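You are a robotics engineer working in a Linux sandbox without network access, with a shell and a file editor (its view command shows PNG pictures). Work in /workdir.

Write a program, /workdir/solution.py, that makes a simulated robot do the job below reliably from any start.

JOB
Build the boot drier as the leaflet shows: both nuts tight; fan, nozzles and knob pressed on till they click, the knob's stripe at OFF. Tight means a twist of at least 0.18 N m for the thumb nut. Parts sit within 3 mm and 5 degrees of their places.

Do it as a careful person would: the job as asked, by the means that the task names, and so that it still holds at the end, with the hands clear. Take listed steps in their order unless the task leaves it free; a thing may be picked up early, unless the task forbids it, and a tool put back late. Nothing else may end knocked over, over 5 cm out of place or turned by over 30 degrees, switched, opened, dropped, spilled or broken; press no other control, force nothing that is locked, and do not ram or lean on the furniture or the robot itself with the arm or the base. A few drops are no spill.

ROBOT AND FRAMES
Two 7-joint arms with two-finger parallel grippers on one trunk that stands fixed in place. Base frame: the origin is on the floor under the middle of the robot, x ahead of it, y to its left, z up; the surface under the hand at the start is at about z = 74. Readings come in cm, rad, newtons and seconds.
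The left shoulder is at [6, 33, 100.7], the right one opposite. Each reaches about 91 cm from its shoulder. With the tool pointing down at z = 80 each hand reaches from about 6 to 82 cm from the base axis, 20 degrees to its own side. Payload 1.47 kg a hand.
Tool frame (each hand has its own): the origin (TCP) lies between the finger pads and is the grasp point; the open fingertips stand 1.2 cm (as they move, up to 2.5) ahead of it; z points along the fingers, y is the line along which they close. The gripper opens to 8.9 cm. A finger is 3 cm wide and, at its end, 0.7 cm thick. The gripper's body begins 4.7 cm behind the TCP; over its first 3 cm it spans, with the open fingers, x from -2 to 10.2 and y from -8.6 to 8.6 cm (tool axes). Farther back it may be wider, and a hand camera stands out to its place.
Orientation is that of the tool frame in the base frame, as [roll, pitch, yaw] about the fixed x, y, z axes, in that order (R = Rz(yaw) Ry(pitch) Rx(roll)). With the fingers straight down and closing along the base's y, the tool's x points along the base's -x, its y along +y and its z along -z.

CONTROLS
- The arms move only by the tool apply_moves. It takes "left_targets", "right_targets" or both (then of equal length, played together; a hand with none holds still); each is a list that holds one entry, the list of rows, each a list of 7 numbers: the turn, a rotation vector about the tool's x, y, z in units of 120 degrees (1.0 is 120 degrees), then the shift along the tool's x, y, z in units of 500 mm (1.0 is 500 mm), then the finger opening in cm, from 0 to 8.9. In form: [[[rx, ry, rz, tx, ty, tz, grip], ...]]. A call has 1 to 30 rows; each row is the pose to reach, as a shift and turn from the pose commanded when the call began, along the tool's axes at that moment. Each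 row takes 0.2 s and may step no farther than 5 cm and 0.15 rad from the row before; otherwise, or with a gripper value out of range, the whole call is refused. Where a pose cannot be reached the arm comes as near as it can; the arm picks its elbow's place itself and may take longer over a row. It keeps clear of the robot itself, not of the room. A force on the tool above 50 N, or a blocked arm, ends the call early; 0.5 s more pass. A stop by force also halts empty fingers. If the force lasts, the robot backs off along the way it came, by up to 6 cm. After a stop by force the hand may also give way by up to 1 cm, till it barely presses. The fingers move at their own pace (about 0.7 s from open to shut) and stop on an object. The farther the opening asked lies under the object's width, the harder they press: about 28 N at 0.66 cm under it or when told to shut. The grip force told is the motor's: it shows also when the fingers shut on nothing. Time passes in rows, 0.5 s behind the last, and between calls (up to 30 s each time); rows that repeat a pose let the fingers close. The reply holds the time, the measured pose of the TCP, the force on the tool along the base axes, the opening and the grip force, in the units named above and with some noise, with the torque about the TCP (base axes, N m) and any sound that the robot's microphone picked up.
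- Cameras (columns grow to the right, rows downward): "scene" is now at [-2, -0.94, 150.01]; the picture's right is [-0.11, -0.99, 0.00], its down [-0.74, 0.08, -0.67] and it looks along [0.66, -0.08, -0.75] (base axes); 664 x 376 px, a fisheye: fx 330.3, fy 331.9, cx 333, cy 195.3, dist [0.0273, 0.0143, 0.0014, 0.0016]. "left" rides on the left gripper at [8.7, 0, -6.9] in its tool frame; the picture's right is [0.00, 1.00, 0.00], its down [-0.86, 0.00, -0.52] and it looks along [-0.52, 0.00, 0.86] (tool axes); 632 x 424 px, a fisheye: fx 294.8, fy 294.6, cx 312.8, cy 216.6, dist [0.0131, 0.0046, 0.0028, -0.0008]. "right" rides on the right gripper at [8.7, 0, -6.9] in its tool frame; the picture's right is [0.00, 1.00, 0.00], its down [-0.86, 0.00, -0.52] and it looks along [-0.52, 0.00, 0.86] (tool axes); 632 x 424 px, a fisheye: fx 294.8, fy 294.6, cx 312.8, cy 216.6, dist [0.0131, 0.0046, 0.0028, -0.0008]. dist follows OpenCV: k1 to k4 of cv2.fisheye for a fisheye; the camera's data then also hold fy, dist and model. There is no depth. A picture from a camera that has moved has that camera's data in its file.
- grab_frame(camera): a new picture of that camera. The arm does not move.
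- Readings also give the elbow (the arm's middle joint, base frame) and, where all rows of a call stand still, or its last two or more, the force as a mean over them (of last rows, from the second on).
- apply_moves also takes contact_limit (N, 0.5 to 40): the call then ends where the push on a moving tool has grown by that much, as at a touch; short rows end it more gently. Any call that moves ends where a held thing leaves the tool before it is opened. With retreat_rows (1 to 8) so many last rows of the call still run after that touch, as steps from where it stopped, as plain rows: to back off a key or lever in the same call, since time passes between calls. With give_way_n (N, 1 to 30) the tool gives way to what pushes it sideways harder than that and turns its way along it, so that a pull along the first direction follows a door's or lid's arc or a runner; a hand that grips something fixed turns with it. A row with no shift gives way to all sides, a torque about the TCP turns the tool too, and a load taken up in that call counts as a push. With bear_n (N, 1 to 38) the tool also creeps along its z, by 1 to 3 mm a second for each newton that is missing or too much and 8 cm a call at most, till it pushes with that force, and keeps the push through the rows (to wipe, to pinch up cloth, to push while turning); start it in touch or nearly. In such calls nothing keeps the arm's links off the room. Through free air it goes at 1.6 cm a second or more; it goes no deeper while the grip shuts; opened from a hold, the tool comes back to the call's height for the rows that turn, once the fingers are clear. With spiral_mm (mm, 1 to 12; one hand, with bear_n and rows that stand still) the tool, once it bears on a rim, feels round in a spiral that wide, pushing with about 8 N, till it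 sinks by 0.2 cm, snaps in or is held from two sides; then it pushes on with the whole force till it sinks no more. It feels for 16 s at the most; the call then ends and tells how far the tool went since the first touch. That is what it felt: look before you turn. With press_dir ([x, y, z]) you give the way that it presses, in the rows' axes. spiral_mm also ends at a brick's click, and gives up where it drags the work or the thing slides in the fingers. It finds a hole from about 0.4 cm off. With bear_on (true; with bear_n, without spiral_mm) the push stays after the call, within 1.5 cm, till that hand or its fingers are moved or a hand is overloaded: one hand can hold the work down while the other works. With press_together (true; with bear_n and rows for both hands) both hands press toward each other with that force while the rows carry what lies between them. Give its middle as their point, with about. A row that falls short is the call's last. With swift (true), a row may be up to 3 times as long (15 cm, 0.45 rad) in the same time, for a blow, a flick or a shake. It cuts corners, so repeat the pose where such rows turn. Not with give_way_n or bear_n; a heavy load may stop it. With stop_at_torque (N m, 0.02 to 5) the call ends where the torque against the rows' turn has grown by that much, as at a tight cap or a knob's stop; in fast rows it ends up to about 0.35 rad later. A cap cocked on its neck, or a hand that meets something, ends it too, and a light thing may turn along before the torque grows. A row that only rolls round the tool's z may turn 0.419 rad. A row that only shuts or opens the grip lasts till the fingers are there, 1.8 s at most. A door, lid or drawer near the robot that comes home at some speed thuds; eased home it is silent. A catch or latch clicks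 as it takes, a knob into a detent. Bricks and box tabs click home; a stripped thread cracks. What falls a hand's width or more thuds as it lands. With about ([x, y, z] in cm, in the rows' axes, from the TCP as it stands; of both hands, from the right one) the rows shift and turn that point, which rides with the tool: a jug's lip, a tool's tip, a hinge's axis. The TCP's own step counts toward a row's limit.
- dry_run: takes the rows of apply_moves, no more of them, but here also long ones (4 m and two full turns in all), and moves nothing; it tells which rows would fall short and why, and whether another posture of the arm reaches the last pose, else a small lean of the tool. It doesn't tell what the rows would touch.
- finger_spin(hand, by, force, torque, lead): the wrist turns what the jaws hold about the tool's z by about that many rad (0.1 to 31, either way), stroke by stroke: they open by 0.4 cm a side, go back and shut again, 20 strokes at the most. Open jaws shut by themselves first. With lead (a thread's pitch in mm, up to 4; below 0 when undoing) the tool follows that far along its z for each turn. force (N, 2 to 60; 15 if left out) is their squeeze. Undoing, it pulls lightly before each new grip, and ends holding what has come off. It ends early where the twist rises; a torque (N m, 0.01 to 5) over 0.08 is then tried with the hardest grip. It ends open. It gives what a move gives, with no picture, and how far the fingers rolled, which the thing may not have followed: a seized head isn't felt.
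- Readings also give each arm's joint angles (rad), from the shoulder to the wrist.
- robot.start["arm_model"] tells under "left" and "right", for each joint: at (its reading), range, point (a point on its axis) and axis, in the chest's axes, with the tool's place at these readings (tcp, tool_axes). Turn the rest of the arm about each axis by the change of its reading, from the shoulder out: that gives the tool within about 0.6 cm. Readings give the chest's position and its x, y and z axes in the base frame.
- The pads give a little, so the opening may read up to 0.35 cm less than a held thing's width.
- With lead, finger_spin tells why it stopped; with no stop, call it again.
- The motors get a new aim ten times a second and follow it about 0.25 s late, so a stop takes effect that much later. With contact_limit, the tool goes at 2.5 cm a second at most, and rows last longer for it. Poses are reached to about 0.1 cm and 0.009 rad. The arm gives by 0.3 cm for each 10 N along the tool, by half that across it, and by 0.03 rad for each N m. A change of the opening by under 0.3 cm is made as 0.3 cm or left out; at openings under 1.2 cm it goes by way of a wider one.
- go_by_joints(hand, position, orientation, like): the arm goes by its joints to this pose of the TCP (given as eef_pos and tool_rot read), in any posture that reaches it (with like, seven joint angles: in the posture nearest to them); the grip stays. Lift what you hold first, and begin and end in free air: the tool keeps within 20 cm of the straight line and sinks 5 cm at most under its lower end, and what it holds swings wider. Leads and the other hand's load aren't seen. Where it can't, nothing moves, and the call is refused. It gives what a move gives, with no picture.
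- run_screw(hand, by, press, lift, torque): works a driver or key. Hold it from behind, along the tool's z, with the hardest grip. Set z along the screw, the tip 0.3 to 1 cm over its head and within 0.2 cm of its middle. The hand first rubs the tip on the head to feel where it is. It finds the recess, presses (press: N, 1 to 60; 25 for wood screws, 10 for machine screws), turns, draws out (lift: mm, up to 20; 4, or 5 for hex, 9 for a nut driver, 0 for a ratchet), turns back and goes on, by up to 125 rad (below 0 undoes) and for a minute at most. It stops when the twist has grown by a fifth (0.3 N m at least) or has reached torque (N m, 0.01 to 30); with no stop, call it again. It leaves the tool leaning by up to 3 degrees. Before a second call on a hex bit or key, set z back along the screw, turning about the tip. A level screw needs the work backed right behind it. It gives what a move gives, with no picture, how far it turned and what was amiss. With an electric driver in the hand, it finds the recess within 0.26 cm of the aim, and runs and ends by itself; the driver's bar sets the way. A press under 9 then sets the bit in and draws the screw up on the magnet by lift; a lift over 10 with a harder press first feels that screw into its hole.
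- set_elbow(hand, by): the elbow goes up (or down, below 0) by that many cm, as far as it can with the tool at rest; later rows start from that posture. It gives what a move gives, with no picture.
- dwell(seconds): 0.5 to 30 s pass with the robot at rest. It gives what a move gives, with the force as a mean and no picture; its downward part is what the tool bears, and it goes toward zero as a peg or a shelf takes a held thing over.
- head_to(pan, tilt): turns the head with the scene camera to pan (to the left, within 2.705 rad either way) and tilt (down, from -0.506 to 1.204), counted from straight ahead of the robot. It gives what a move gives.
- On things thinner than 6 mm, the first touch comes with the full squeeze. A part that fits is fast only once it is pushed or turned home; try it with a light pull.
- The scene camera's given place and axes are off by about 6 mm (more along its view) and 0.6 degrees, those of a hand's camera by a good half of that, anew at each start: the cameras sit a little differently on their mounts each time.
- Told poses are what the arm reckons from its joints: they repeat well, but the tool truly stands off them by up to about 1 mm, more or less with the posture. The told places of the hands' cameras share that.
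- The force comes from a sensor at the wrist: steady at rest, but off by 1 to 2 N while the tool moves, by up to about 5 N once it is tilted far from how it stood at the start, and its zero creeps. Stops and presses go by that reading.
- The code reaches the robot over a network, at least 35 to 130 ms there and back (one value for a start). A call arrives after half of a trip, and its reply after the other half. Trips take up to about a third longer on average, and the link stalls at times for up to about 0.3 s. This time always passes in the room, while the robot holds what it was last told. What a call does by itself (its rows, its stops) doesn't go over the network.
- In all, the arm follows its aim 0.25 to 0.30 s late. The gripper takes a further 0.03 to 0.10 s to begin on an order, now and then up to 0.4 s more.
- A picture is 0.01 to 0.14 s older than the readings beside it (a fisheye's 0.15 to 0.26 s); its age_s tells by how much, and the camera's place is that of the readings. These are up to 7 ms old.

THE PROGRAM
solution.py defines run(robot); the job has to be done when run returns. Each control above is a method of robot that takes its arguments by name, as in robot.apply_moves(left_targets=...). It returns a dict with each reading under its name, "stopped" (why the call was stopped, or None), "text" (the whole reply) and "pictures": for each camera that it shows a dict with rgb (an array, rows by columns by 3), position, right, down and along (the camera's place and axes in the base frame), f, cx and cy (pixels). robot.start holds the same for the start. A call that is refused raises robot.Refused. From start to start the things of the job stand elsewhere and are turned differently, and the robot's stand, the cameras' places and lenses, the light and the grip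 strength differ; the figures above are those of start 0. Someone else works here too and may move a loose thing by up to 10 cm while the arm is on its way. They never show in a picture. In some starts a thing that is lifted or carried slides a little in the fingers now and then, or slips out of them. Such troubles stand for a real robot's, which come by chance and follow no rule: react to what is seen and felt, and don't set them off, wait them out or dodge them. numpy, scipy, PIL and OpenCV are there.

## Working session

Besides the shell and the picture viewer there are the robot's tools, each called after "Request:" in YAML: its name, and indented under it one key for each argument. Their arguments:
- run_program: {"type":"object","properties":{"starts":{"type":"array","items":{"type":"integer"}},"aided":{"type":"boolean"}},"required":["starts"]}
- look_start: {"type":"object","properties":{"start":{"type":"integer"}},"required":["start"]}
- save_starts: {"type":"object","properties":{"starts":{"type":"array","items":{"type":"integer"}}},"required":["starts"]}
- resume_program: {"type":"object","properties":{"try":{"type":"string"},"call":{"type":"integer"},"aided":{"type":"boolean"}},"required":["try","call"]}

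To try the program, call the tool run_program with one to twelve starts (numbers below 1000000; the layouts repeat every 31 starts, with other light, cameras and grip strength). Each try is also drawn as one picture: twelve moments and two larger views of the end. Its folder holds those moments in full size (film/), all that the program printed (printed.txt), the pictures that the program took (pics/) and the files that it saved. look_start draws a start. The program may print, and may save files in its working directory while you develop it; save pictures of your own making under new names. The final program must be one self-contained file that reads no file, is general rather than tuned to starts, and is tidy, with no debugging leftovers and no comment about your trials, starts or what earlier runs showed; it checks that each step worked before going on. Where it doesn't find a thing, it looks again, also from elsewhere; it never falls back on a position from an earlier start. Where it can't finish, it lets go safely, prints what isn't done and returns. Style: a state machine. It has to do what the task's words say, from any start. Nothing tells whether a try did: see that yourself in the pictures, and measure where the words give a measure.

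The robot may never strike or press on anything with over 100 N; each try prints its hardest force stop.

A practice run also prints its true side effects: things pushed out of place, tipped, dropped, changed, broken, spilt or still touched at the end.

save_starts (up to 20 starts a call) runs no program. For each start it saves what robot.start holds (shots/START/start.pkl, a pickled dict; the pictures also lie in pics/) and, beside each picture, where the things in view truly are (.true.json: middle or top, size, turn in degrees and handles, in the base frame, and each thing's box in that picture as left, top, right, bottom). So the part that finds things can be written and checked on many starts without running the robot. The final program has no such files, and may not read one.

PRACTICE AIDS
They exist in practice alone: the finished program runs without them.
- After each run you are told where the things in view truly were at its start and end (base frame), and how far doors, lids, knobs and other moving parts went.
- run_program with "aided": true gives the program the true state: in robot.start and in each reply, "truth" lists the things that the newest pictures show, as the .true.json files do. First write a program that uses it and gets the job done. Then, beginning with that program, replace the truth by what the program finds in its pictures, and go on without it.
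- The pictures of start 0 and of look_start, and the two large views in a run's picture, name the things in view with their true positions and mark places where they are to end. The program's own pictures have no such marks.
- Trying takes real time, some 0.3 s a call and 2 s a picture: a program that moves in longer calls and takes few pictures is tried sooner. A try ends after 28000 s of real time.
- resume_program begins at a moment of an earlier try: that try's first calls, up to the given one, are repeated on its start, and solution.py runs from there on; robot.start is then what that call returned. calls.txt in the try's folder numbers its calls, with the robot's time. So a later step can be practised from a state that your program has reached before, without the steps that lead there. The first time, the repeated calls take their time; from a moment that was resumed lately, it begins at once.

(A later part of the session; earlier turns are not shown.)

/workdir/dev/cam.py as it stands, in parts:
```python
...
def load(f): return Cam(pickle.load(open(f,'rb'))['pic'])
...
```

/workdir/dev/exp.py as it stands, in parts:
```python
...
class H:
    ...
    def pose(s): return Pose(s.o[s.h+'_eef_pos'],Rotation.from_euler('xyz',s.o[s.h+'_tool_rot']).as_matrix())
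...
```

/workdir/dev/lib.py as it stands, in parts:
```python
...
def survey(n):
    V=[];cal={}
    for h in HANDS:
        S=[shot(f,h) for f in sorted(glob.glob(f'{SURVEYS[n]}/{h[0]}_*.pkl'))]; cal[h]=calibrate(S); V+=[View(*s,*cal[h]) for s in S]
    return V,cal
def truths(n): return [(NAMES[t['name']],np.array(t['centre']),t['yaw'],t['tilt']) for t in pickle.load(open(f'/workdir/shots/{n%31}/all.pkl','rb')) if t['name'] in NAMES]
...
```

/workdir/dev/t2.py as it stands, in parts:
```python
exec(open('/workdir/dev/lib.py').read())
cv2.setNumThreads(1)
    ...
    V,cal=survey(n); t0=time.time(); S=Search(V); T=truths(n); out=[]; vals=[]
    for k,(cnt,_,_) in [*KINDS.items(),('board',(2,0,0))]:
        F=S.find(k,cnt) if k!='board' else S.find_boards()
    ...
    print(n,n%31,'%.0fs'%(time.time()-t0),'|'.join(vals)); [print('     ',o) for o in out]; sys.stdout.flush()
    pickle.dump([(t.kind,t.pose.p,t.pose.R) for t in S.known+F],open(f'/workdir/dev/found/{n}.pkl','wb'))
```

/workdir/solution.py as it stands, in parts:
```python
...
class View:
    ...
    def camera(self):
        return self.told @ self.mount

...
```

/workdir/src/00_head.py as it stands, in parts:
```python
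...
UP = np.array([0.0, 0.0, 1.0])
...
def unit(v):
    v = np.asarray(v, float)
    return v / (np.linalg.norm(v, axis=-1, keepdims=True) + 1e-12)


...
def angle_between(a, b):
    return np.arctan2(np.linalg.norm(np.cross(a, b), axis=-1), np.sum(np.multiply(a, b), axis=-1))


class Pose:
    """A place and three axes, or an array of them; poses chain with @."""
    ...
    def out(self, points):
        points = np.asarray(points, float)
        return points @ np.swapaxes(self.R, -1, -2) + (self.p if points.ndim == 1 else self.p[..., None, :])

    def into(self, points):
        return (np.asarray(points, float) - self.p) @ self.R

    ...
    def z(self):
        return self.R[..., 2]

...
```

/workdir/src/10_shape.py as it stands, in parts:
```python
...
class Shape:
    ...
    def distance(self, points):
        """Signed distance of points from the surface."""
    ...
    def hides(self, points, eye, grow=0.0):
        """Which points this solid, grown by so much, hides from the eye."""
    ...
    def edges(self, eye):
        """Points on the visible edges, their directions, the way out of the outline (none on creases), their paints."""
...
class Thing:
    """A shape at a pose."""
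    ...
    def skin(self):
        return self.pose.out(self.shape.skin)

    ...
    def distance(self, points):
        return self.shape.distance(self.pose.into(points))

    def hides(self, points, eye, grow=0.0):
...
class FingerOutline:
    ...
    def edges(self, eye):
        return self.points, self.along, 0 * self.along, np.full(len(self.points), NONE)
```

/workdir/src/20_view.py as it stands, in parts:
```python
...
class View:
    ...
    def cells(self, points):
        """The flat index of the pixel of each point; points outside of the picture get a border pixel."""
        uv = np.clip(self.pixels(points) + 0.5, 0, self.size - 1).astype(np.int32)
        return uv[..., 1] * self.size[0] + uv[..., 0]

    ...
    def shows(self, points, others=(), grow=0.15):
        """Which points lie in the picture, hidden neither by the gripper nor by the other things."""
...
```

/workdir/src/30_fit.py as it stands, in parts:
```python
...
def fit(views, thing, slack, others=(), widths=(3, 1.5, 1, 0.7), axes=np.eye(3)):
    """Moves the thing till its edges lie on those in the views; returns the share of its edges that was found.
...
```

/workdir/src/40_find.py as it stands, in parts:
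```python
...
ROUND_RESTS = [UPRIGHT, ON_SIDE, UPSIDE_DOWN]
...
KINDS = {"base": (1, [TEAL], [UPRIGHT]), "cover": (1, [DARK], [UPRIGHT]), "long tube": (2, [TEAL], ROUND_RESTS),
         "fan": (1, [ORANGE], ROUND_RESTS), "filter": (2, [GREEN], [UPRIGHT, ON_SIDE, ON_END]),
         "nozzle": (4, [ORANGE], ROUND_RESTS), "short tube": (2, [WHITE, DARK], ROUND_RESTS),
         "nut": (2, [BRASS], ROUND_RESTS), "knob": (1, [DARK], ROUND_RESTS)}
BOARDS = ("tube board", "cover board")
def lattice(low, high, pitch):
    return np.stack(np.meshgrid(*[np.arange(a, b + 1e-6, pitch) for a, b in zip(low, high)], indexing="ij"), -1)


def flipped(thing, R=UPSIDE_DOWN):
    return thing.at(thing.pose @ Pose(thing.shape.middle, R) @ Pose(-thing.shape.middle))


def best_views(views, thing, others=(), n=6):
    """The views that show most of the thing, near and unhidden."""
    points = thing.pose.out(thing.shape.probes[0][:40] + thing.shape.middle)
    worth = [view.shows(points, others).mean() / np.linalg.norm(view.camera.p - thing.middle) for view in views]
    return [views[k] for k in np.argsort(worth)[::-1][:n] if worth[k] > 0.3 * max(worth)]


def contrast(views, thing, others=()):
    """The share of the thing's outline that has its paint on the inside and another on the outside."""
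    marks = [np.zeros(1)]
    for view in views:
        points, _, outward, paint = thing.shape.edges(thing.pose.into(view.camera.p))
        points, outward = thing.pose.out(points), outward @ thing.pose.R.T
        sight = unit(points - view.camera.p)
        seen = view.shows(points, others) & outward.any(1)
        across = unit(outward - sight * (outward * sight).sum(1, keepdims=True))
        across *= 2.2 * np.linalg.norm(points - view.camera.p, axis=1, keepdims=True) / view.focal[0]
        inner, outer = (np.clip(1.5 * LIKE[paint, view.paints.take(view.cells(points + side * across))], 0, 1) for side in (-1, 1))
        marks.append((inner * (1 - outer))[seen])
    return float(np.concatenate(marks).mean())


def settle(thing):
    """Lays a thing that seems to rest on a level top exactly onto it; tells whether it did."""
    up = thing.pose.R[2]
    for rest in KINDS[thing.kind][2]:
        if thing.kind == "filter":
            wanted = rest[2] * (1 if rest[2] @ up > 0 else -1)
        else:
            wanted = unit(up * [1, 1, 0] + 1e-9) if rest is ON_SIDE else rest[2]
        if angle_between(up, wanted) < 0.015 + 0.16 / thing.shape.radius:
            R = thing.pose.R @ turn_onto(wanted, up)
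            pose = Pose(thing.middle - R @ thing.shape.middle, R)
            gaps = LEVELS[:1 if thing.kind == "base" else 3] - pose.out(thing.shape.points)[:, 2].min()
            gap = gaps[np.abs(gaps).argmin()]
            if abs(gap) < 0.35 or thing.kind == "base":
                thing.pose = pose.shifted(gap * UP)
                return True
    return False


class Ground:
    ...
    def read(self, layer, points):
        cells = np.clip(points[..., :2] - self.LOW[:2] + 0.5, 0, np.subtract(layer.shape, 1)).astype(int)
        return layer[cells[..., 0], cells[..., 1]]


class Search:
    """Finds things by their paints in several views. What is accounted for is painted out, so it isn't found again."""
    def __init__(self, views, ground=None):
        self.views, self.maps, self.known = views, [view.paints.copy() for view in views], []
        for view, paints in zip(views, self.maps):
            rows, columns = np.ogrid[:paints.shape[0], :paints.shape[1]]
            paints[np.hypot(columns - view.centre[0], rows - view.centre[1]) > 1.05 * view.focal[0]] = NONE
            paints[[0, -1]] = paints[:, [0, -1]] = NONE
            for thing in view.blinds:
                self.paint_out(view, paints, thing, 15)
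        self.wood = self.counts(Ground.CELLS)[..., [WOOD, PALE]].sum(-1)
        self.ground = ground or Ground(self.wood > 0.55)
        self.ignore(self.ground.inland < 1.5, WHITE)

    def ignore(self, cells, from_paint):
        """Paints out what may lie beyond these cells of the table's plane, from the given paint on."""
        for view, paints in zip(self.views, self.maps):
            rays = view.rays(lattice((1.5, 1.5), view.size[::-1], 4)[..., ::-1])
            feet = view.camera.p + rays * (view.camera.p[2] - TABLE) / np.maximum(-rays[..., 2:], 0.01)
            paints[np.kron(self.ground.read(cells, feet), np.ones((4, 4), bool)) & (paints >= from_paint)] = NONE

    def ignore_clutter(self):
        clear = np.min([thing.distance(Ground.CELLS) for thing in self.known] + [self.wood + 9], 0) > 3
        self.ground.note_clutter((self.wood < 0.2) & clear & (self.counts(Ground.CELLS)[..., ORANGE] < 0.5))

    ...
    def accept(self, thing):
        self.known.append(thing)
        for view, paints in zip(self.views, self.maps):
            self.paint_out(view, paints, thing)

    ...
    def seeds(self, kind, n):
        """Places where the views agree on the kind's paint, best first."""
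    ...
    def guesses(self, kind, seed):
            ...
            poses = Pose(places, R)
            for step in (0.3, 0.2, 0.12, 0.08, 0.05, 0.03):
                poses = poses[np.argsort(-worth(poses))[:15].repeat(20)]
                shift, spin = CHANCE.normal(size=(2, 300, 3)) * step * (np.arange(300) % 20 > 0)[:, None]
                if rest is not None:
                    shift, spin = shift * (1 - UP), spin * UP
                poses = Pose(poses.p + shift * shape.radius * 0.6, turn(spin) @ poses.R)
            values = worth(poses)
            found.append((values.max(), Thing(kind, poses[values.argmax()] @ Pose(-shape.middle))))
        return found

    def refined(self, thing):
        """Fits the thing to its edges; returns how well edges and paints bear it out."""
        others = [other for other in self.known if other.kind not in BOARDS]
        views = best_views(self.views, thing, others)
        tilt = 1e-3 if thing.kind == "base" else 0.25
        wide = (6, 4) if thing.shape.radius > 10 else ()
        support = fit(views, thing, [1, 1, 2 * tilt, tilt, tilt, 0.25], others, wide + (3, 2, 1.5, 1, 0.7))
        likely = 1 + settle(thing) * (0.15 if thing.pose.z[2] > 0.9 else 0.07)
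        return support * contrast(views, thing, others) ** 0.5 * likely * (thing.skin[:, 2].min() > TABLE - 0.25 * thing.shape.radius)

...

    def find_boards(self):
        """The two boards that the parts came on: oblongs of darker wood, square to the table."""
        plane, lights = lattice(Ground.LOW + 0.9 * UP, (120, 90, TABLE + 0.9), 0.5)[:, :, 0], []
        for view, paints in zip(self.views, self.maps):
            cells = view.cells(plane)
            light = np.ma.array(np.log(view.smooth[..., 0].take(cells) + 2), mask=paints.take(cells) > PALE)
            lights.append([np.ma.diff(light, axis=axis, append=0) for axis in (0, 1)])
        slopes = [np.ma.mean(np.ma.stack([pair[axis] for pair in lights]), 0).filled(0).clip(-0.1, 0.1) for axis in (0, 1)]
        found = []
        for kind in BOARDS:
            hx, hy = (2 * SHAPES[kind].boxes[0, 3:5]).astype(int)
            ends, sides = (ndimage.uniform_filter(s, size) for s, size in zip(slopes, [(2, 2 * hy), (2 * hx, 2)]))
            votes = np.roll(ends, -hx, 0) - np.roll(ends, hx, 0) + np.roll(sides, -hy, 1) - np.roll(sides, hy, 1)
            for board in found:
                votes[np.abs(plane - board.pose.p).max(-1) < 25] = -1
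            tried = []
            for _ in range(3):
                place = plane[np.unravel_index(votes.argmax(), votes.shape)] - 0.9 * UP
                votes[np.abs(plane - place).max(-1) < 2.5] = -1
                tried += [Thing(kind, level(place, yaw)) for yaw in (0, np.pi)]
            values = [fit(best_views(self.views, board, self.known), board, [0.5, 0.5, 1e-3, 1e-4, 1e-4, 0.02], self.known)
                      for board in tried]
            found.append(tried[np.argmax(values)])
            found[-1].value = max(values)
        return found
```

```bash
cd /workdir && python3 - <<'EOF'
s=open('/workdir/src/40_find.py').read()
a=s.index('def contrast'); b=s.index('def settle')
s=s[:a]+'''def likeness(views, thing, others=()):
    """How well the paints bear the thing out: its own paints on its skin, and others just outside of its outline."""
    rims, faces = [np.zeros(1)], [np.zeros(1)]
    for view in views:
        def own(points, paint):
            return np.clip(1.5 * LIKE[paint, view.paints.take(view.cells(points))], 0, 1)

        eye = thing.pose.into(view.camera.p)
        points, _, outward, paint = thing.shape.edges(eye)
        points, outward = thing.pose.out(points), outward @ thing.pose.R.T
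        sight = unit(points - view.camera.p)
        across = unit(outward - sight * (outward * sight).sum(1, keepdims=True))
        across *= 2.2 * np.linalg.norm(points - view.camera.p, axis=1, keepdims=True) / view.focal[0]
        rims.append((own(points - across, paint) * (1 - own(points + across, paint)))[view.shows(points, others) & outward.any(1)])
        points, paint, weights = thing.shape.probes
        points = points + thing.shape.middle
        seen = (weights > 0) & ~thing.shape.hides(points, eye, -0.06) & view.shows(thing.pose.out(points), others)
        points = thing.pose.out(points[seen])
        faces.append(own(points + 0.04 * (thing.middle - points), paint[seen]))
    return float(np.sqrt(np.concatenate(rims).mean() * np.concatenate(faces).mean()))


'''+s[b:]
s=s.replace("self.ignore(self.ground.inland < 1.5, WHITE)","""for view, paints in zip(views, self.maps):
            rays = view.rays(lattice((1.5, 1.5), view.size[::-1], 4)[..., ::-1])
            feet = view.camera.p + rays * (view.camera.p[2] - TABLE) / np.maximum(-rays[..., 2:], 0.01)
            floor = np.kron(self.ground.read(self.ground.inland, feet) < 1.5, np.ones((4, 4), bool))
            paints[floor & ((paints == WHITE) | (paints == GREY))] = NONE""")
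a=s.index('    def ignore(self'); b=s.index('    def ignore_clutter')
s=s[:a]+s[b:]
s=s.replace("found.append((values.max(), Thing(kind, poses[values.argmax()] @ Pose(-shape.middle))))","found.append((values.max(), Thing(kind, poses[values.argmax()] @ Pose(-shape.middle))))")
a=s.index('    def refined'); b=s.index('    def find_boards')
s=s[:a]+'''    def refined(self, thing, tilt):
        """The thing fitted to its edges with so much freedom to tilt, behind how well the views bear it out."""
        thing = thing.at(thing.pose)
        views = best_views(self.views, thing, self.known)
        wide = (6, 4) if thing.shape.radius > 10 else ()
        support = fit(views, thing, [1, 1, 0.4, tilt, tilt, 0.25], self.known, wide + (3, 2, 1.5, 1, 0.7))
        value = support * likeness(views, thing, self.known) * (thing.skin[:, 2].min() > TABLE - 0.25 * thing.shape.radius)
        return value * (1 + settle(thing) * (0.15 if thing.pose.z[2] > 0.9 else 0.07)), thing

    def find(self, kind, n):
        """Up to n more things of a kind."""
        guesses = sorted((guess for seed in self.seeds(kind, n + 3) for guess in self.guesses(kind, seed)), key=lambda g: -g[0])
        guesses = [thing for value, thing in guesses if value > 0.3 * guesses[0][0]]
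        found, fitted = [], []
        while len(found) < n and (guesses or fitted):
            tried, guesses = guesses[:6], guesses[6:]
            if KINDS[kind][2] is ROUND_RESTS:
                tried += [flipped(thing) for thing in tried if abs(thing.pose.z[2]) < 0.9]
            fitted += [self.refined(thing, 1e-3) for thing in tried]
            if kind != "base":
                fitted += [self.refined(thing, 0.25) for _, thing in sorted(fitted, key=lambda f: -f[0])[:4]]
            value, best = max(fitted, key=lambda f: f[0])
            if value < 0.3 and guesses:
                continue
            best.value = value
            found.append(best)
            self.accept(best)
            guesses = [thing for thing in guesses if np.mean(best.distance(thing.skin) < 0.3) < 0.25]
            fitted = [f for f in fitted if np.mean(best.distance(f[1].skin) < 0.3) < 0.25]
        return found

'''+s[b:]
s=s.replace("""            found[-1].value = max(values)
""","""            found[-1].value = max(values)
        self.known += found
""")
s=s.replace("for thing in self.known] + [self.wood + 9]","for thing in self.known if thing.kind not in BOARDS] + [self.wood + 9]")
open('/workdir/src/40_find.py','w').write(s)
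s=open('/workdir/dev/t2.py').read()
s=s.replace("[*KINDS.items(),('board',(2,0,0))]","[*list(KINDS.items())[:2],('board',(2,0,0)),*list(KINDS.items())[2:]]").replace("S.known+F","S.known")
open('/workdir/dev/t2.py','w').write(s)
EOF
cat > dev/all2.sh <<'EOF'
(python3 dev/t2.py 31 32 33 34 35 36 37 38 39 40 41 42 43 44 > /tmp/a.txt 2>&1 & python3 dev/t2.py 45 46 47 49 50 51 53 55 56 57 58 59 60 > /tmp/b.txt 2>&1; wait); cat /tmp/a.txt /tmp/b.txt
EOF
sh dev/all2.sh
```

```text
31 0 41s bae 43|cor 44|bod 61 65|loe 54 53|fan 32|fir 58 52|noe 85 80 74 73|she 62 35|nut 41 27|knb 47
      long tube at [ 69.  -23.5  82.5] err [ 0.01  0.07 -0.9 ] tilt 180/0 v0.54
      long tube at [ 69.  -30.5  82.5] err [ 0.09  0.12 -0.9 ] tilt 180/0 v0.53
      fan at [46.6 16.6 76.6] err [-0.04  0.41 -0.52] tilt 17/0 v0.33
      nut at [ 52.5 -43.9  74.9] err [ 0.09 -0.06 -0.15] tilt 180/15 v0.41
32 1 40s bae 47|cor 52|bod 53 63|loe 54 47|fan 31|fir 61 51|noe 76 75 74 72|she 54 10|nut 71 65|knb 47
      cover board [0.11 0.62] 5
      long tube at [ 69.  -23.5  82.5] err [ 0.05 -0.05 -0.9 ] tilt 180/0 v0.55
      long tube at [ 69.  -30.5  82.5] err [ 0.09  0.04 -0.9 ] tilt 180/0 v0.48
      fan at [49.8 17.4 76.6] err [ 0.21  0.   -0.9 ] tilt 0/0 v0.32
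      short tube at [ 62.  -23.5  80. ] err [ 3.26 14.76 -2.43] tilt 85/0 v0.11
33 2 41s bae 39|cor 42|bod 58 61|loe 37 35|fan 32|fir 47 34|noe 72 61 65 69|she 28 23|nut 44 34|knb 66
      cover board [-0.25  1.2 ] -4
      fan at [44.9 32.7 76.6] err [ 0.02  0.04 -0.49] tilt 0/0 v0.33
      short tube at [ 38.  -26.7  80. ] err [16.78 46.47 -3.57] tilt 110/0 v0.28
      nut at [ 50.1 -26.2  75.6] err [ 0.04 -0.33  0.57] tilt 90/0 v0.45
      nut at [ 40.8 -32.7  74.7] err [0.27 0.1  0.25] tilt 26/0 v0.35
34 3 40s bae 41|cor 47|bod 57 63|loe 48 47|fan 34|fir 58 46|noe 79 76 72 71|she 63 61|nut 49 61|knb 35
      cover board [0.34 1.95] -1
      long tube at [ 64.  -23.5  82.5] err [ 0.02  0.02 -0.9 ] tilt 180/0 v0.48
      long tube at [ 64.  -30.5  82.5] err [ 0.09  0.12 -0.9 ] tilt 180/0 v0.48
      nut at [ 63.2 -42.8  75.6] err [ 0.39  0.01 -0.16] tilt 55/0 v0.50
35 4 39s bae 42|cor 46|bod 62 66|loe 48 46|fan 49|fir 40 38|noe 81 81 72 77|she 62 55|nut 65 64|knb 38
      knob at [ 51.3 -32.7  75.9] err [ 0.07 -0.01  0.  ] tilt 81/0 v0.38
36 5 38s bae 43|cor 49|bod 63 62|loe 58 52|fan 36|fir 53 41|noe 77 81 75 72|she 57 40|nut 49 46|knb 69
      long tube at [ 69.  -25.5  82.5] err [ 0.09  0.19 -0.9 ] tilt 180/0 v0.59
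      nut at [ 54.3 -31.1  75.6] err [0.28 0.37 0.39] tilt 39/0 v0.50
      nut at [ 59.6 -43.8  74.7] err [0.35 0.1  0.15] tilt 47/0 v0.46
37 6 41s bae 41|cor 45|bod 58 56|loe 51 49|fan 26|fir 58 55|noe 74 71 68 63|she 62 36|nut 67 49|knb 10
      cover board [-0.41 -0.65] 1
      long tube at [ 74.  -18.5  82.5] err [ 0.2  -0.04 -0.9 ] tilt 180/0 v0.51
      fan at [50.  21.  76.6] err [ 0.2   0.15 -0.9 ] tilt 0/0 v0.27
      knob at [ 60.  -43.2  75. ] err [-18.72  39.72   2.08] tilt 90/0 v0.11
38 7 38s bae 38|cor 44|bod 58 60|loe 46 44|fan 34|fir 44 46|noe 74 69 69 65|she 53 37|nut 56 64|knb 70
      long tube at [ 64.  -18.5  82.5] err [ 0.13 -0.02 -0.9 ] tilt 180/0 v0.47
      fan at [44.  22.7 76.6] err [ 0.09 -0.3  -0.9 ] tilt 0/0 v0.35
39 8 40s bae 39|cor 44|bod 58 66|loe 50 48|fan 40|fir 57 40|noe 82 80 74 65|she 60 16|nut 60 71|knb 39
      long tube at [ 64.  -18.5  82.5] err [ 0.08  0.04 -0.9 ] tilt 180/0 v0.51
      short tube at [ 56.3 -41.2  79.1] err [ 13.87 -19.83  -4.55] tilt 91/0 v0.16
      knob at [ 43.1 -38.9  75.6] err [ 0.05  0.09 -0.59] tilt 0/30 v0.39
40 9 35s bae 40|cor 44|bod 59 64|loe 45 45|fan 36|fir 39 04|noe 78 83 73 73|she 58 48|nut 47 57|knb 69
      fan at [44.  22.7 76.6] err [ 0.43 -0.19 -1.69] tilt 154/0 v0.36
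      filter at [37.  29.8 77.1] err [-13.21  -0.02   4.72] tilt 79/0 v0.04
      nut at [ 46.7 -31.2  75.6] err [-0.07  0.12  0.27] tilt 57/0 v0.47
41 10 36s bae 43|cor 49|bod 60 65|loe 43 40|fan 44|fir 41 07|noe 86 76 74 68|she 53 27|nut 67 62|knb 66
      fan at [39.  17.7 76.6] err [ 0.12 -0.21 -0.9 ] tilt 0/0 v0.44
      filter at [34.1 34.3 77.1] err [ 0.01 -4.85  2.7 ] tilt 84/0 v0.07
42 11 40s bae 42|cor 48|bod 60 64|loe 48 48|fan 42|fir 47 47|noe 83 78 76 69|she 59 53|nut 67 65|knb 76
      long tube at [ 64.  -25.5  82.5] err [ 0.15  0.05 -0.9 ] tilt 180/0 v0.48
43 12 42s bae 40|cor 49|bod 59 45|loe 47 45|fan 34|fir 53 23|noe 40 53 65 62|she 56 30|nut 43 54|knb 19
      cover board [ 1.48 -0.12] 2
      filter at [31.2 38.6 77.1] err [-0.42  0.06  0.63] tilt 19/0 v0.24
      nozzle at [36.  -9.8 76.7] err [-0.09  0.65  0.05] tilt 20/90 v0.41
      nozzle at [ 36.4 -17.   76.7] err [0.03 0.48 0.24] tilt 76/90 v0.53
      short tube at [ 52.  -13.5  80. ] err [-9.85 25.36 -4.13] tilt 117/0 v0.30
      nut at [ 55.5 -32.1  75.6] err [0.18 0.42 0.51] tilt 48/0 v0.44
      knob at [ 41.3 -36.2  75. ] err [-17.48  48.16   8.55] tilt 54/0 v0.19
44 13 38s bae 42|cor 45|bod 58 56|loe 47 48|fan 34|fir 47 44|noe 85 75 72 71|she 54 42|nut 68 40|knb 58
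      long tube at [ 64.  -35.5  82.5] err [ 0.03 -0.03 -0.9 ] tilt 180/0 v0.49
      fan at [38.8 11.4 76.6] err [ 0.03  0.14 -0.9 ] tilt 0/0 v0.35
      nut at [ 47.1 -53.   74.7] err [ 0.04 -0.08  0.53] tilt 180/0 v0.40
      knob at [ 46.  -41.2  75.9] err [ 0.05 -0.04  0.01] tilt 180/0 v0.59
45 14 41s bae 43|cor 48|bod 60 60|loe 52 49|fan 44|fir 51 49|noe 73 75 78 70|she 62 18|nut 74 70|knb 53
      cover board [-0.55  0.42] -5
      long tube at [ 64.  -18.5  82.5] err [-0.1  0.  -0.9] tilt 180/0 v0.53
      fan at [39.2 22.6 76.6] err [-0.1   0.22 -0.46] tilt 1/0 v0.45
      short tube at [ 57.  -18.5  80. ] err [ 14.13 -42.46  -5.06] tilt 90/0 v0.18
46 15 38s bae 41|cor 49|bod 64 57|loe 51 55|fan 38|fir 60 59|noe 70 73 73 70|she 64 53|nut 41 40|knb 40
      long tube at [ 79.  -13.5  82.5] err [ 0.11 -0.07 -0.9 ] tilt 180/0 v0.52
      long tube at [ 79.  -20.5  82.5] err [ 0.07 -0.05 -0.9 ] tilt 180/0 v0.56
      fan at [52.7 26.6 76.6] err [ 0.24  0.01 -0.9 ] tilt 0/0 v0.39
      nut at [ 76.7 -38.1  74.7] err [ 0.01 -0.12  0.15] tilt 50/0 v0.42
      nut at [ 69.8 -36.9  74.7] err [ 0.12 -0.03  0.95] tilt 180/0 v0.41
47 16 41s bae 45|cor 52|bod 59 62|loe 54 55|fan 40|fir 61 32|noe 74 71 77 77|she 39 35|nut 66 55|knb 08
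      long tube at [ 69.  -28.5  82.5] err [-0.15  0.12 -0.9 ] tilt 180/0 v0.54
      long tube at [ 69.  -35.5  82.5] err [-0.03  0.2  -0.9 ] tilt 180/0 v0.56
      fan at [49.2 10.4 76.6] err [-0.21  0.26 -0.9 ] tilt 0/0 v0.40
      knob at [ 47.2 -46.5  75.9] err [-11.25  45.78  -0.52] tilt 90/0 v0.08
49 18 42s bae 48|cor 50|bod 58 65|loe 55 57|fan 42|fir 68 62|noe 78 78 74 67|she 70 63|nut 59 69|knb 13
      long tube at [ 74.  -35.5  82.5] err [ 0.22  0.16 -0.9 ] tilt 180/0 v0.57
      knob at [ 59.9 -52.6  75. ] err [-18.78  47.69   0.38] tilt 90/0 v0.13
50 19 39s bae 46|cor 48|bod 49 62|loe 57 52|fan 41|fir 63 46|noe 74 76 75 66|she 53 51|nut 72 63|knb 53
      long tube at [ 74.  -20.5  82.5] err [ 0.16  0.17 -0.9 ] tilt 180/0 v0.58
      long tube at [ 74.  -13.5  82.5] err [ 0.17  0.18 -0.9 ] tilt 180/0 v0.53
51 20 38s bae 44|cor 43|bod 56 59|loe 53 51|fan 41|fir 65 40|noe 76 76 73 63|she 61 58|nut 38 30|knb 09
      long tube at [ 74.  -23.5  82.5] err [ 0.12 -0.03 -0.9 ] tilt 180/0 v0.53
      long tube at [ 74.  -30.5  82.5] err [ 0.16 -0.03 -0.9 ] tilt 180/0 v0.51
      short tube at [ 68.  -14.7  77.7] err [ 0.15 -0.88 -0.46] tilt 119/60 v0.61
      nut at [ 68.5 -48.8  74.7] err [0.2  0.17 0.33] tilt 34/0 v0.39
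      nut at [ 68.5 -48.8  74.7] err [13.63 -2.57  0.05] tilt 0/0 v0.31
      knob at [ 50.7 -47.8  75. ] err [-9.49 58.04  0.38] tilt 90/0 v0.09
53 22 39s bae 50|cor 49|bod 61 66|loe 60 55|fan 36|fir 62 58|noe 84 81 80 81|she 50 37|nut 74 65|knb 14
      long tube at [ 74.  -23.5  82.5] err [ 0.05  0.   -0.9 ] tilt 180/0 v0.61
      fan at [54.  17.7 76.6] err [-0.13  0.33 -0.47] tilt 17/0 v0.37
      knob at [ 56.8 -38.   75.9] err [29.59 95.07  9.43] tilt 83/0 v0.14
55 24 39s bae 47|cor 49|bod 56 65|loe 50 50|fan 40|fir 55 49|noe 78 73 73 72|she 65 56|nut 48 49|knb 53
      cover board [ 0.6  -0.39] -0
      long tube at [68.4 -7.9 82.5] err [ 0.05  0.12 -0.9 ] tilt 180/0 v0.50
      nut at [ 53.9 -24.2  75.6] err [0.25 0.09 0.1 ] tilt 63/0 v0.48
      nut at [ 60.  -32.3  74.7] err [ 0.12  0.07 -0.13] tilt 9/0 v0.50
56 25 38s bae 44|cor 42|bod 58 64|loe 41 45|fan 38|fir 43 05|noe 73 72 72 67|she 29 28|nut 42 68|knb 33
      long tube at [ 64.  -28.5  82.5] err [ 0.06  0.13 -0.9 ] tilt 180/0 v0.42
      long tube at [ 64.  -35.5  82.5] err [-0.06  0.05 -0.9 ] tilt 180/0 v0.45
      filter at [47.5 25.  77.1] err [-24.44 -61.83   9.54] tilt 52/0 v0.06
      nut at [ 55.3 -53.3  74.7] err [-0.15  0.07  0.05] tilt 180/0 v0.43
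      knob at [ 56.9 -44.4  75.9] err [-0.08 -0.02 -0.52] tilt 90/0 v0.34
57 26 34s bae 42|cor 40|bod 54 50|loe 48 42|fan 41|fir 52 51|noe 67 64 67 66|she 65 30|nut 71 62|knb 12
      cover board [-0.55 -1.5 ] -3
      long tube at [ 79.  -35.5  82.5] err [ 0.2  -0.05 -0.9 ] tilt 180/0 v0.48
      knob at [ 56.1 -50.6  75. ] err [-10.16  53.19   0.38] tilt 90/0 v0.12
58 27 38s bae 43|cor 48|bod 59 33|loe 46 50|fan 44|fir 60 69|noe 74 70 70 66|she 60 39|nut 63 65|knb 09
      cover board [0.1  5.38] 5
      long tube at [ 74.  -18.5  82.5] err [ 0.07  0.13 -0.9 ] tilt 180/0 v0.51
      knob at [ 53.3 -41.9  75. ] err [-12.27  36.85   0.82] tilt 90/0 v0.09
59 28 43s bae 45|cor 50|bod 58 65|loe 52 46|fan 27|fir 63 64|noe 78 73 72 66|she 57 33|nut 52 34|knb 17
      fan at [49.  27.7 76.6] err [ 0.49  0.01 -0.9 ] tilt 0/0 v0.28
      nut at [ 60.8 -35.4  74.7] err [0.38 0.13 0.34] tilt 42/0 v0.52
      nut at [ 45.1 -37.5  74.7] err [ 0.21 -0.08  0.19] tilt 32/0 v0.35
      knob at [ 51.1 -38.2  75. ] err [0.34 0.   0.11] tilt 104/0 v0.17
60 29 43s bae 49|cor 53|bod 61 69|loe 58 55|fan 37|fir 54 03|noe 79 79 79 78|she 69 49|nut 59 27|knb 62
      long tube at [ 74.  -25.5  82.5] err [ 0.08 -0.   -0.9 ] tilt 180/0 v0.59
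      long tube at [ 74.  -18.5  82.5] err [ 0.06 -0.05 -0.9 ] tilt 180/0 v0.56
      fan at [54.  22.7 76.6] err [-0.05  0.35 -0.48] tilt 15/0 v0.37
      filter at [45.3 35.9 76.2] err [-3.9  -4.6   0.03] tilt 0/0 v0.04
      nut at [ 59.2 -43.5  74.7] err [32.96  4.45  0.9 ] tilt 59/0 v0.28
      knob at [ 62.9 -37.6  75.9] err [0.06 0.1  0.01] tilt 180/0 v0.63
```

```bash
cd /workdir && cat > dev/t5.py <<'EOF'
exec(open('/workdir/dev/lib.py').read())
cv2.setNumThreads(1)
def prep(n,kind):
    V,cal=survey(n); S=Search(V); order=list(KINDS)
    for k,p,R in pickle.load(open(f'/workdir/dev/found/{n}.pkl','rb')):
        t=Thing(k,Pose(p,R))
        if k in BOARDS: S.known.append(t)
        elif order.index(k)<order.index(kind):
            S.accept(t)
            if k=='cover': S.ignore_clutter()
    return S
for a in sys.argv[1:]:
    n,kind=a.split(':'); n=int(n); S=prep(n,kind); T=[x for x in truths(n) if x[0]==kind]; print(n,T)
    for seed in S.seeds(kind,KINDS[kind][0]+3):
        print(' seed',seed)
        if min(np.linalg.norm((x[1]-seed)[:2]) for x in T)>4: continue
        for v,g in S.guesses(kind,seed):
            val,t=S.refined(g,1e-3); W=best_views(S.views,t,S.known)
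            print('    %.2f'%v,g.middle,'tilt %.0f'%np.degrees(angle_between(g.pose.z,UP)),'-> %.2f'%val,t.middle,'sup %.2f like %.2f'%(fit(W,t.at(t.pose),[.01]*6,S.known,(.7,)),likeness(W,t,S.known)),len(W))
EOF
python3 dev/t5.py "31:long tube" 37:knob 49:knob 32:fan "32:short tube" 40:filter 41:filter 60:filter
```

```text
31 [('long tube', array([ 69. , -30.5,  82.5]), -90.0, 0), ('long tube', array([ 69. , -23.5,  82.5]), -90.0, 0)]
 seed [ 69.  -30.   85.8]
    0.46 [ 68.95 -30.3   82.5 ] tilt 0 -> 0.46 [ 69.07 -30.4   82.5 ] sup 0.63 like 0.63 6
    0.10 [ 69.   -29.95  77.09] tilt 90 -> 0.10 [ 69.16 -28.72  78.71] sup 0.27 like 0.37 6
    0.35 [ 68.98 -23.73  83.3 ] tilt 180 -> 0.54 [ 69.01 -23.43  81.6 ] sup 0.68 like 0.74 6
    0.40 [ 68.83 -30.04  82.63] tilt 2 -> 0.42 [ 69.12 -30.18  82.5 ] sup 0.61 like 0.61 6
 seed [ 69.  -23.   85.8]
    0.41 [ 68.92 -30.03  82.5 ] tilt 0 -> 0.45 [ 69.08 -30.39  82.5 ] sup 0.63 like 0.63 6
    -0.05 [ 68.98 -24.26  77.09] tilt 90 -> 0.10 [ 69.16 -24.73  78.71] sup 0.25 like 0.38 6
    0.37 [ 68.96 -23.34  83.3 ] tilt 180 -> 0.55 [ 69.01 -23.43  81.6 ] sup 0.68 like 0.75 6
    0.41 [ 69.08 -30.3   82.66] tilt 2 -> 0.40 [ 69.03 -30.2   82.42] sup 0.62 like 0.66 6
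 seed [97.  48.  77.8]
 seed [41.  25.  74.8]
 seed [50.  30.  77.8]
37 [('knob', array([ 60. , -43.2,  75. ]), -120.0, 0)]
 seed [41.   0.  81.8]
 seed [41.  -4.  76.8]
 seed [41.  13.  85.8]
 seed [41.  28.  77.8]
49 [('knob', array([ 59.9, -52.6,  75. ]), -26.0, 0)]
 seed [ 60.  -52.   74.8]
    0.19 [ 59.87 -52.59  75.  ] tilt 0 -> 0.48 [ 60.15 -52.52  75.01] sup 0.71 like 0.57 6
    0.10 [ 59.89 -52.71  75.38] tilt 90 -> 0.00 [ 59.99 -52.43  74.95] sup 0.47 like 0.37 6
    0.08 [ 59.78 -52.74  75.91] tilt 180 -> 0.32 [ 60.14 -52.47  75.01] sup 0.69 like 0.41 6
    0.31 [ 59.91 -52.22  74.83] tilt 35 -> 0.00 [ 60.18 -52.38  75.04] sup 0.54 like 0.52 6
 seed [41.  -4.  74.8]
 seed [41.   1.  81.8]
 seed [41.  30.  78.8]
32 [('fan', array([49.8, 17.4, 76.6]), -85.0, 0)]
 seed [50.  17.  75.8]
    0.56 [49.96 18.   75.7 ] tilt 0 -> 0.29 [49.99 17.37 75.7 ] sup 0.48 like 0.60 6
    0.28 [50.22 16.5  77.8 ] tilt 90 -> 0.10 [50.43 16.87 77.41] sup 0.31 like 0.32 6
    0.26 [49.98 16.83 75.7 ] tilt 180 -> 0.00 [49.93 17.52 73.64] sup 0.72 like 0.88 6
    0.64 [49.7  18.03 76.09] tilt 19 -> 0.00 [49.97 17.85 75.7 ] sup 0.45 like 0.66 6
 seed [ 50.  -38.   75.8]
 seed [ 42.  -23.   75.8]
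 seed [ 54.  -27.   76.8]
32 [('short tube', array([ 62. , -23.5,  80. ]), -90.0, 0), ('short tube', array([ 68.5, -48.5,  79.1]), 67.0, 0)]
 seed [ 65.  -10.   78.8]
 seed [ 62.  -23.   83.8]
    0.43 [ 62.19 -23.71  79.1 ] tilt 0 -> 0.55 [ 62.11 -23.45  80.  ] sup 0.63 like 0.75 6
    0.12 [ 61.78 -28.32  77.09] tilt 90 -> 0.00 [ 61.47 -28.84  75.39] sup 0.00 like 0.00 0
    0.19 [ 61.99 -23.59  80.8 ] tilt 180 -> 0.39 [ 62.05 -23.45  79.53] sup 0.63 like 0.62 6
    0.23 [ 58.77 -21.07  82.17] tilt 74 -> 0.08 [ 59.06 -20.53  83.06] sup 0.25 like 0.32 6
 seed [ 57.  -45.   74.8]
 seed [64.   1.  78.8]
 seed [63.   8.  77.8]
40 [('filter', array([37. , 29.8, 77.1]), 0.0, 0), ('filter', array([47.5, 35. , 77.1]), 0.0, 0)]
 seed [48.  30.  78.8]
 seed [38.  35.  79.8]
 seed [48.  40.  78.8]
 seed [38.  25.  80.8]
 seed [36.  30.  76.8]
    0.27 [26.46 28.87 76.22] tilt 0 -> 0.00 [26.87 29.8  75.33] sup 0.07 like 0.03 6
    0.18 [25.04 32.48 75.61] tilt 90 -> 0.00 [24.89 33.02 75.16] sup 0.06 like 0.02 6
    0.23 [27.04 29.93 81.95] tilt 90 -> 0.00 [25.7  29.6  81.46] sup 0.06 like 0.04 6
    0.28 [28.38 28.52 80.72] tilt 85 -> 0.00 [27.02 29.84 80.07] sup 0.04 like 0.04 5
41 [('filter', array([34.1, 34.3, 77.1]), 165.0, 0), ('filter', array([42.5, 30. , 77.1]), 0.0, 0)]
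 seed [42.  24.  76.8]
 seed [32.  29.  77.8]
 seed [42.  36.  77.8]
 seed [42.  30.  77.8]
    0.27 [42.29 30.44 77.12] tilt 0 -> 0.40 [42.41 29.93 77.13] sup 0.61 like 0.56 6
    0.01 [51.59 31.16 75.61] tilt 90 -> 0.00 [52.47 30.1  75.61] sup 0.06 like 0.00 6
    0.02 [42.74 26.3  81.05] tilt 90 -> 0.09 [42.55 25.24 81.05] sup 0.33 like 0.28 6
    0.25 [34.26 32.26 78.69] tilt 136 -> 0.08 [34.81 33.79 79.42] sup 0.23 like 0.34 6
 seed [35.  39.  78.8]
60 [('filter', array([45.3, 35.9, 76.2]), -180.0, 0), ('filter', array([51. , 35. , 77.1]), 0.0, 0)]
 seed [45.  31.  77.8]
 seed [45.  42.  77.8]
 seed [51.  29.  77.8]
 seed [51.  40.  77.8]
 seed [ 38.  -40.   85.8]
```

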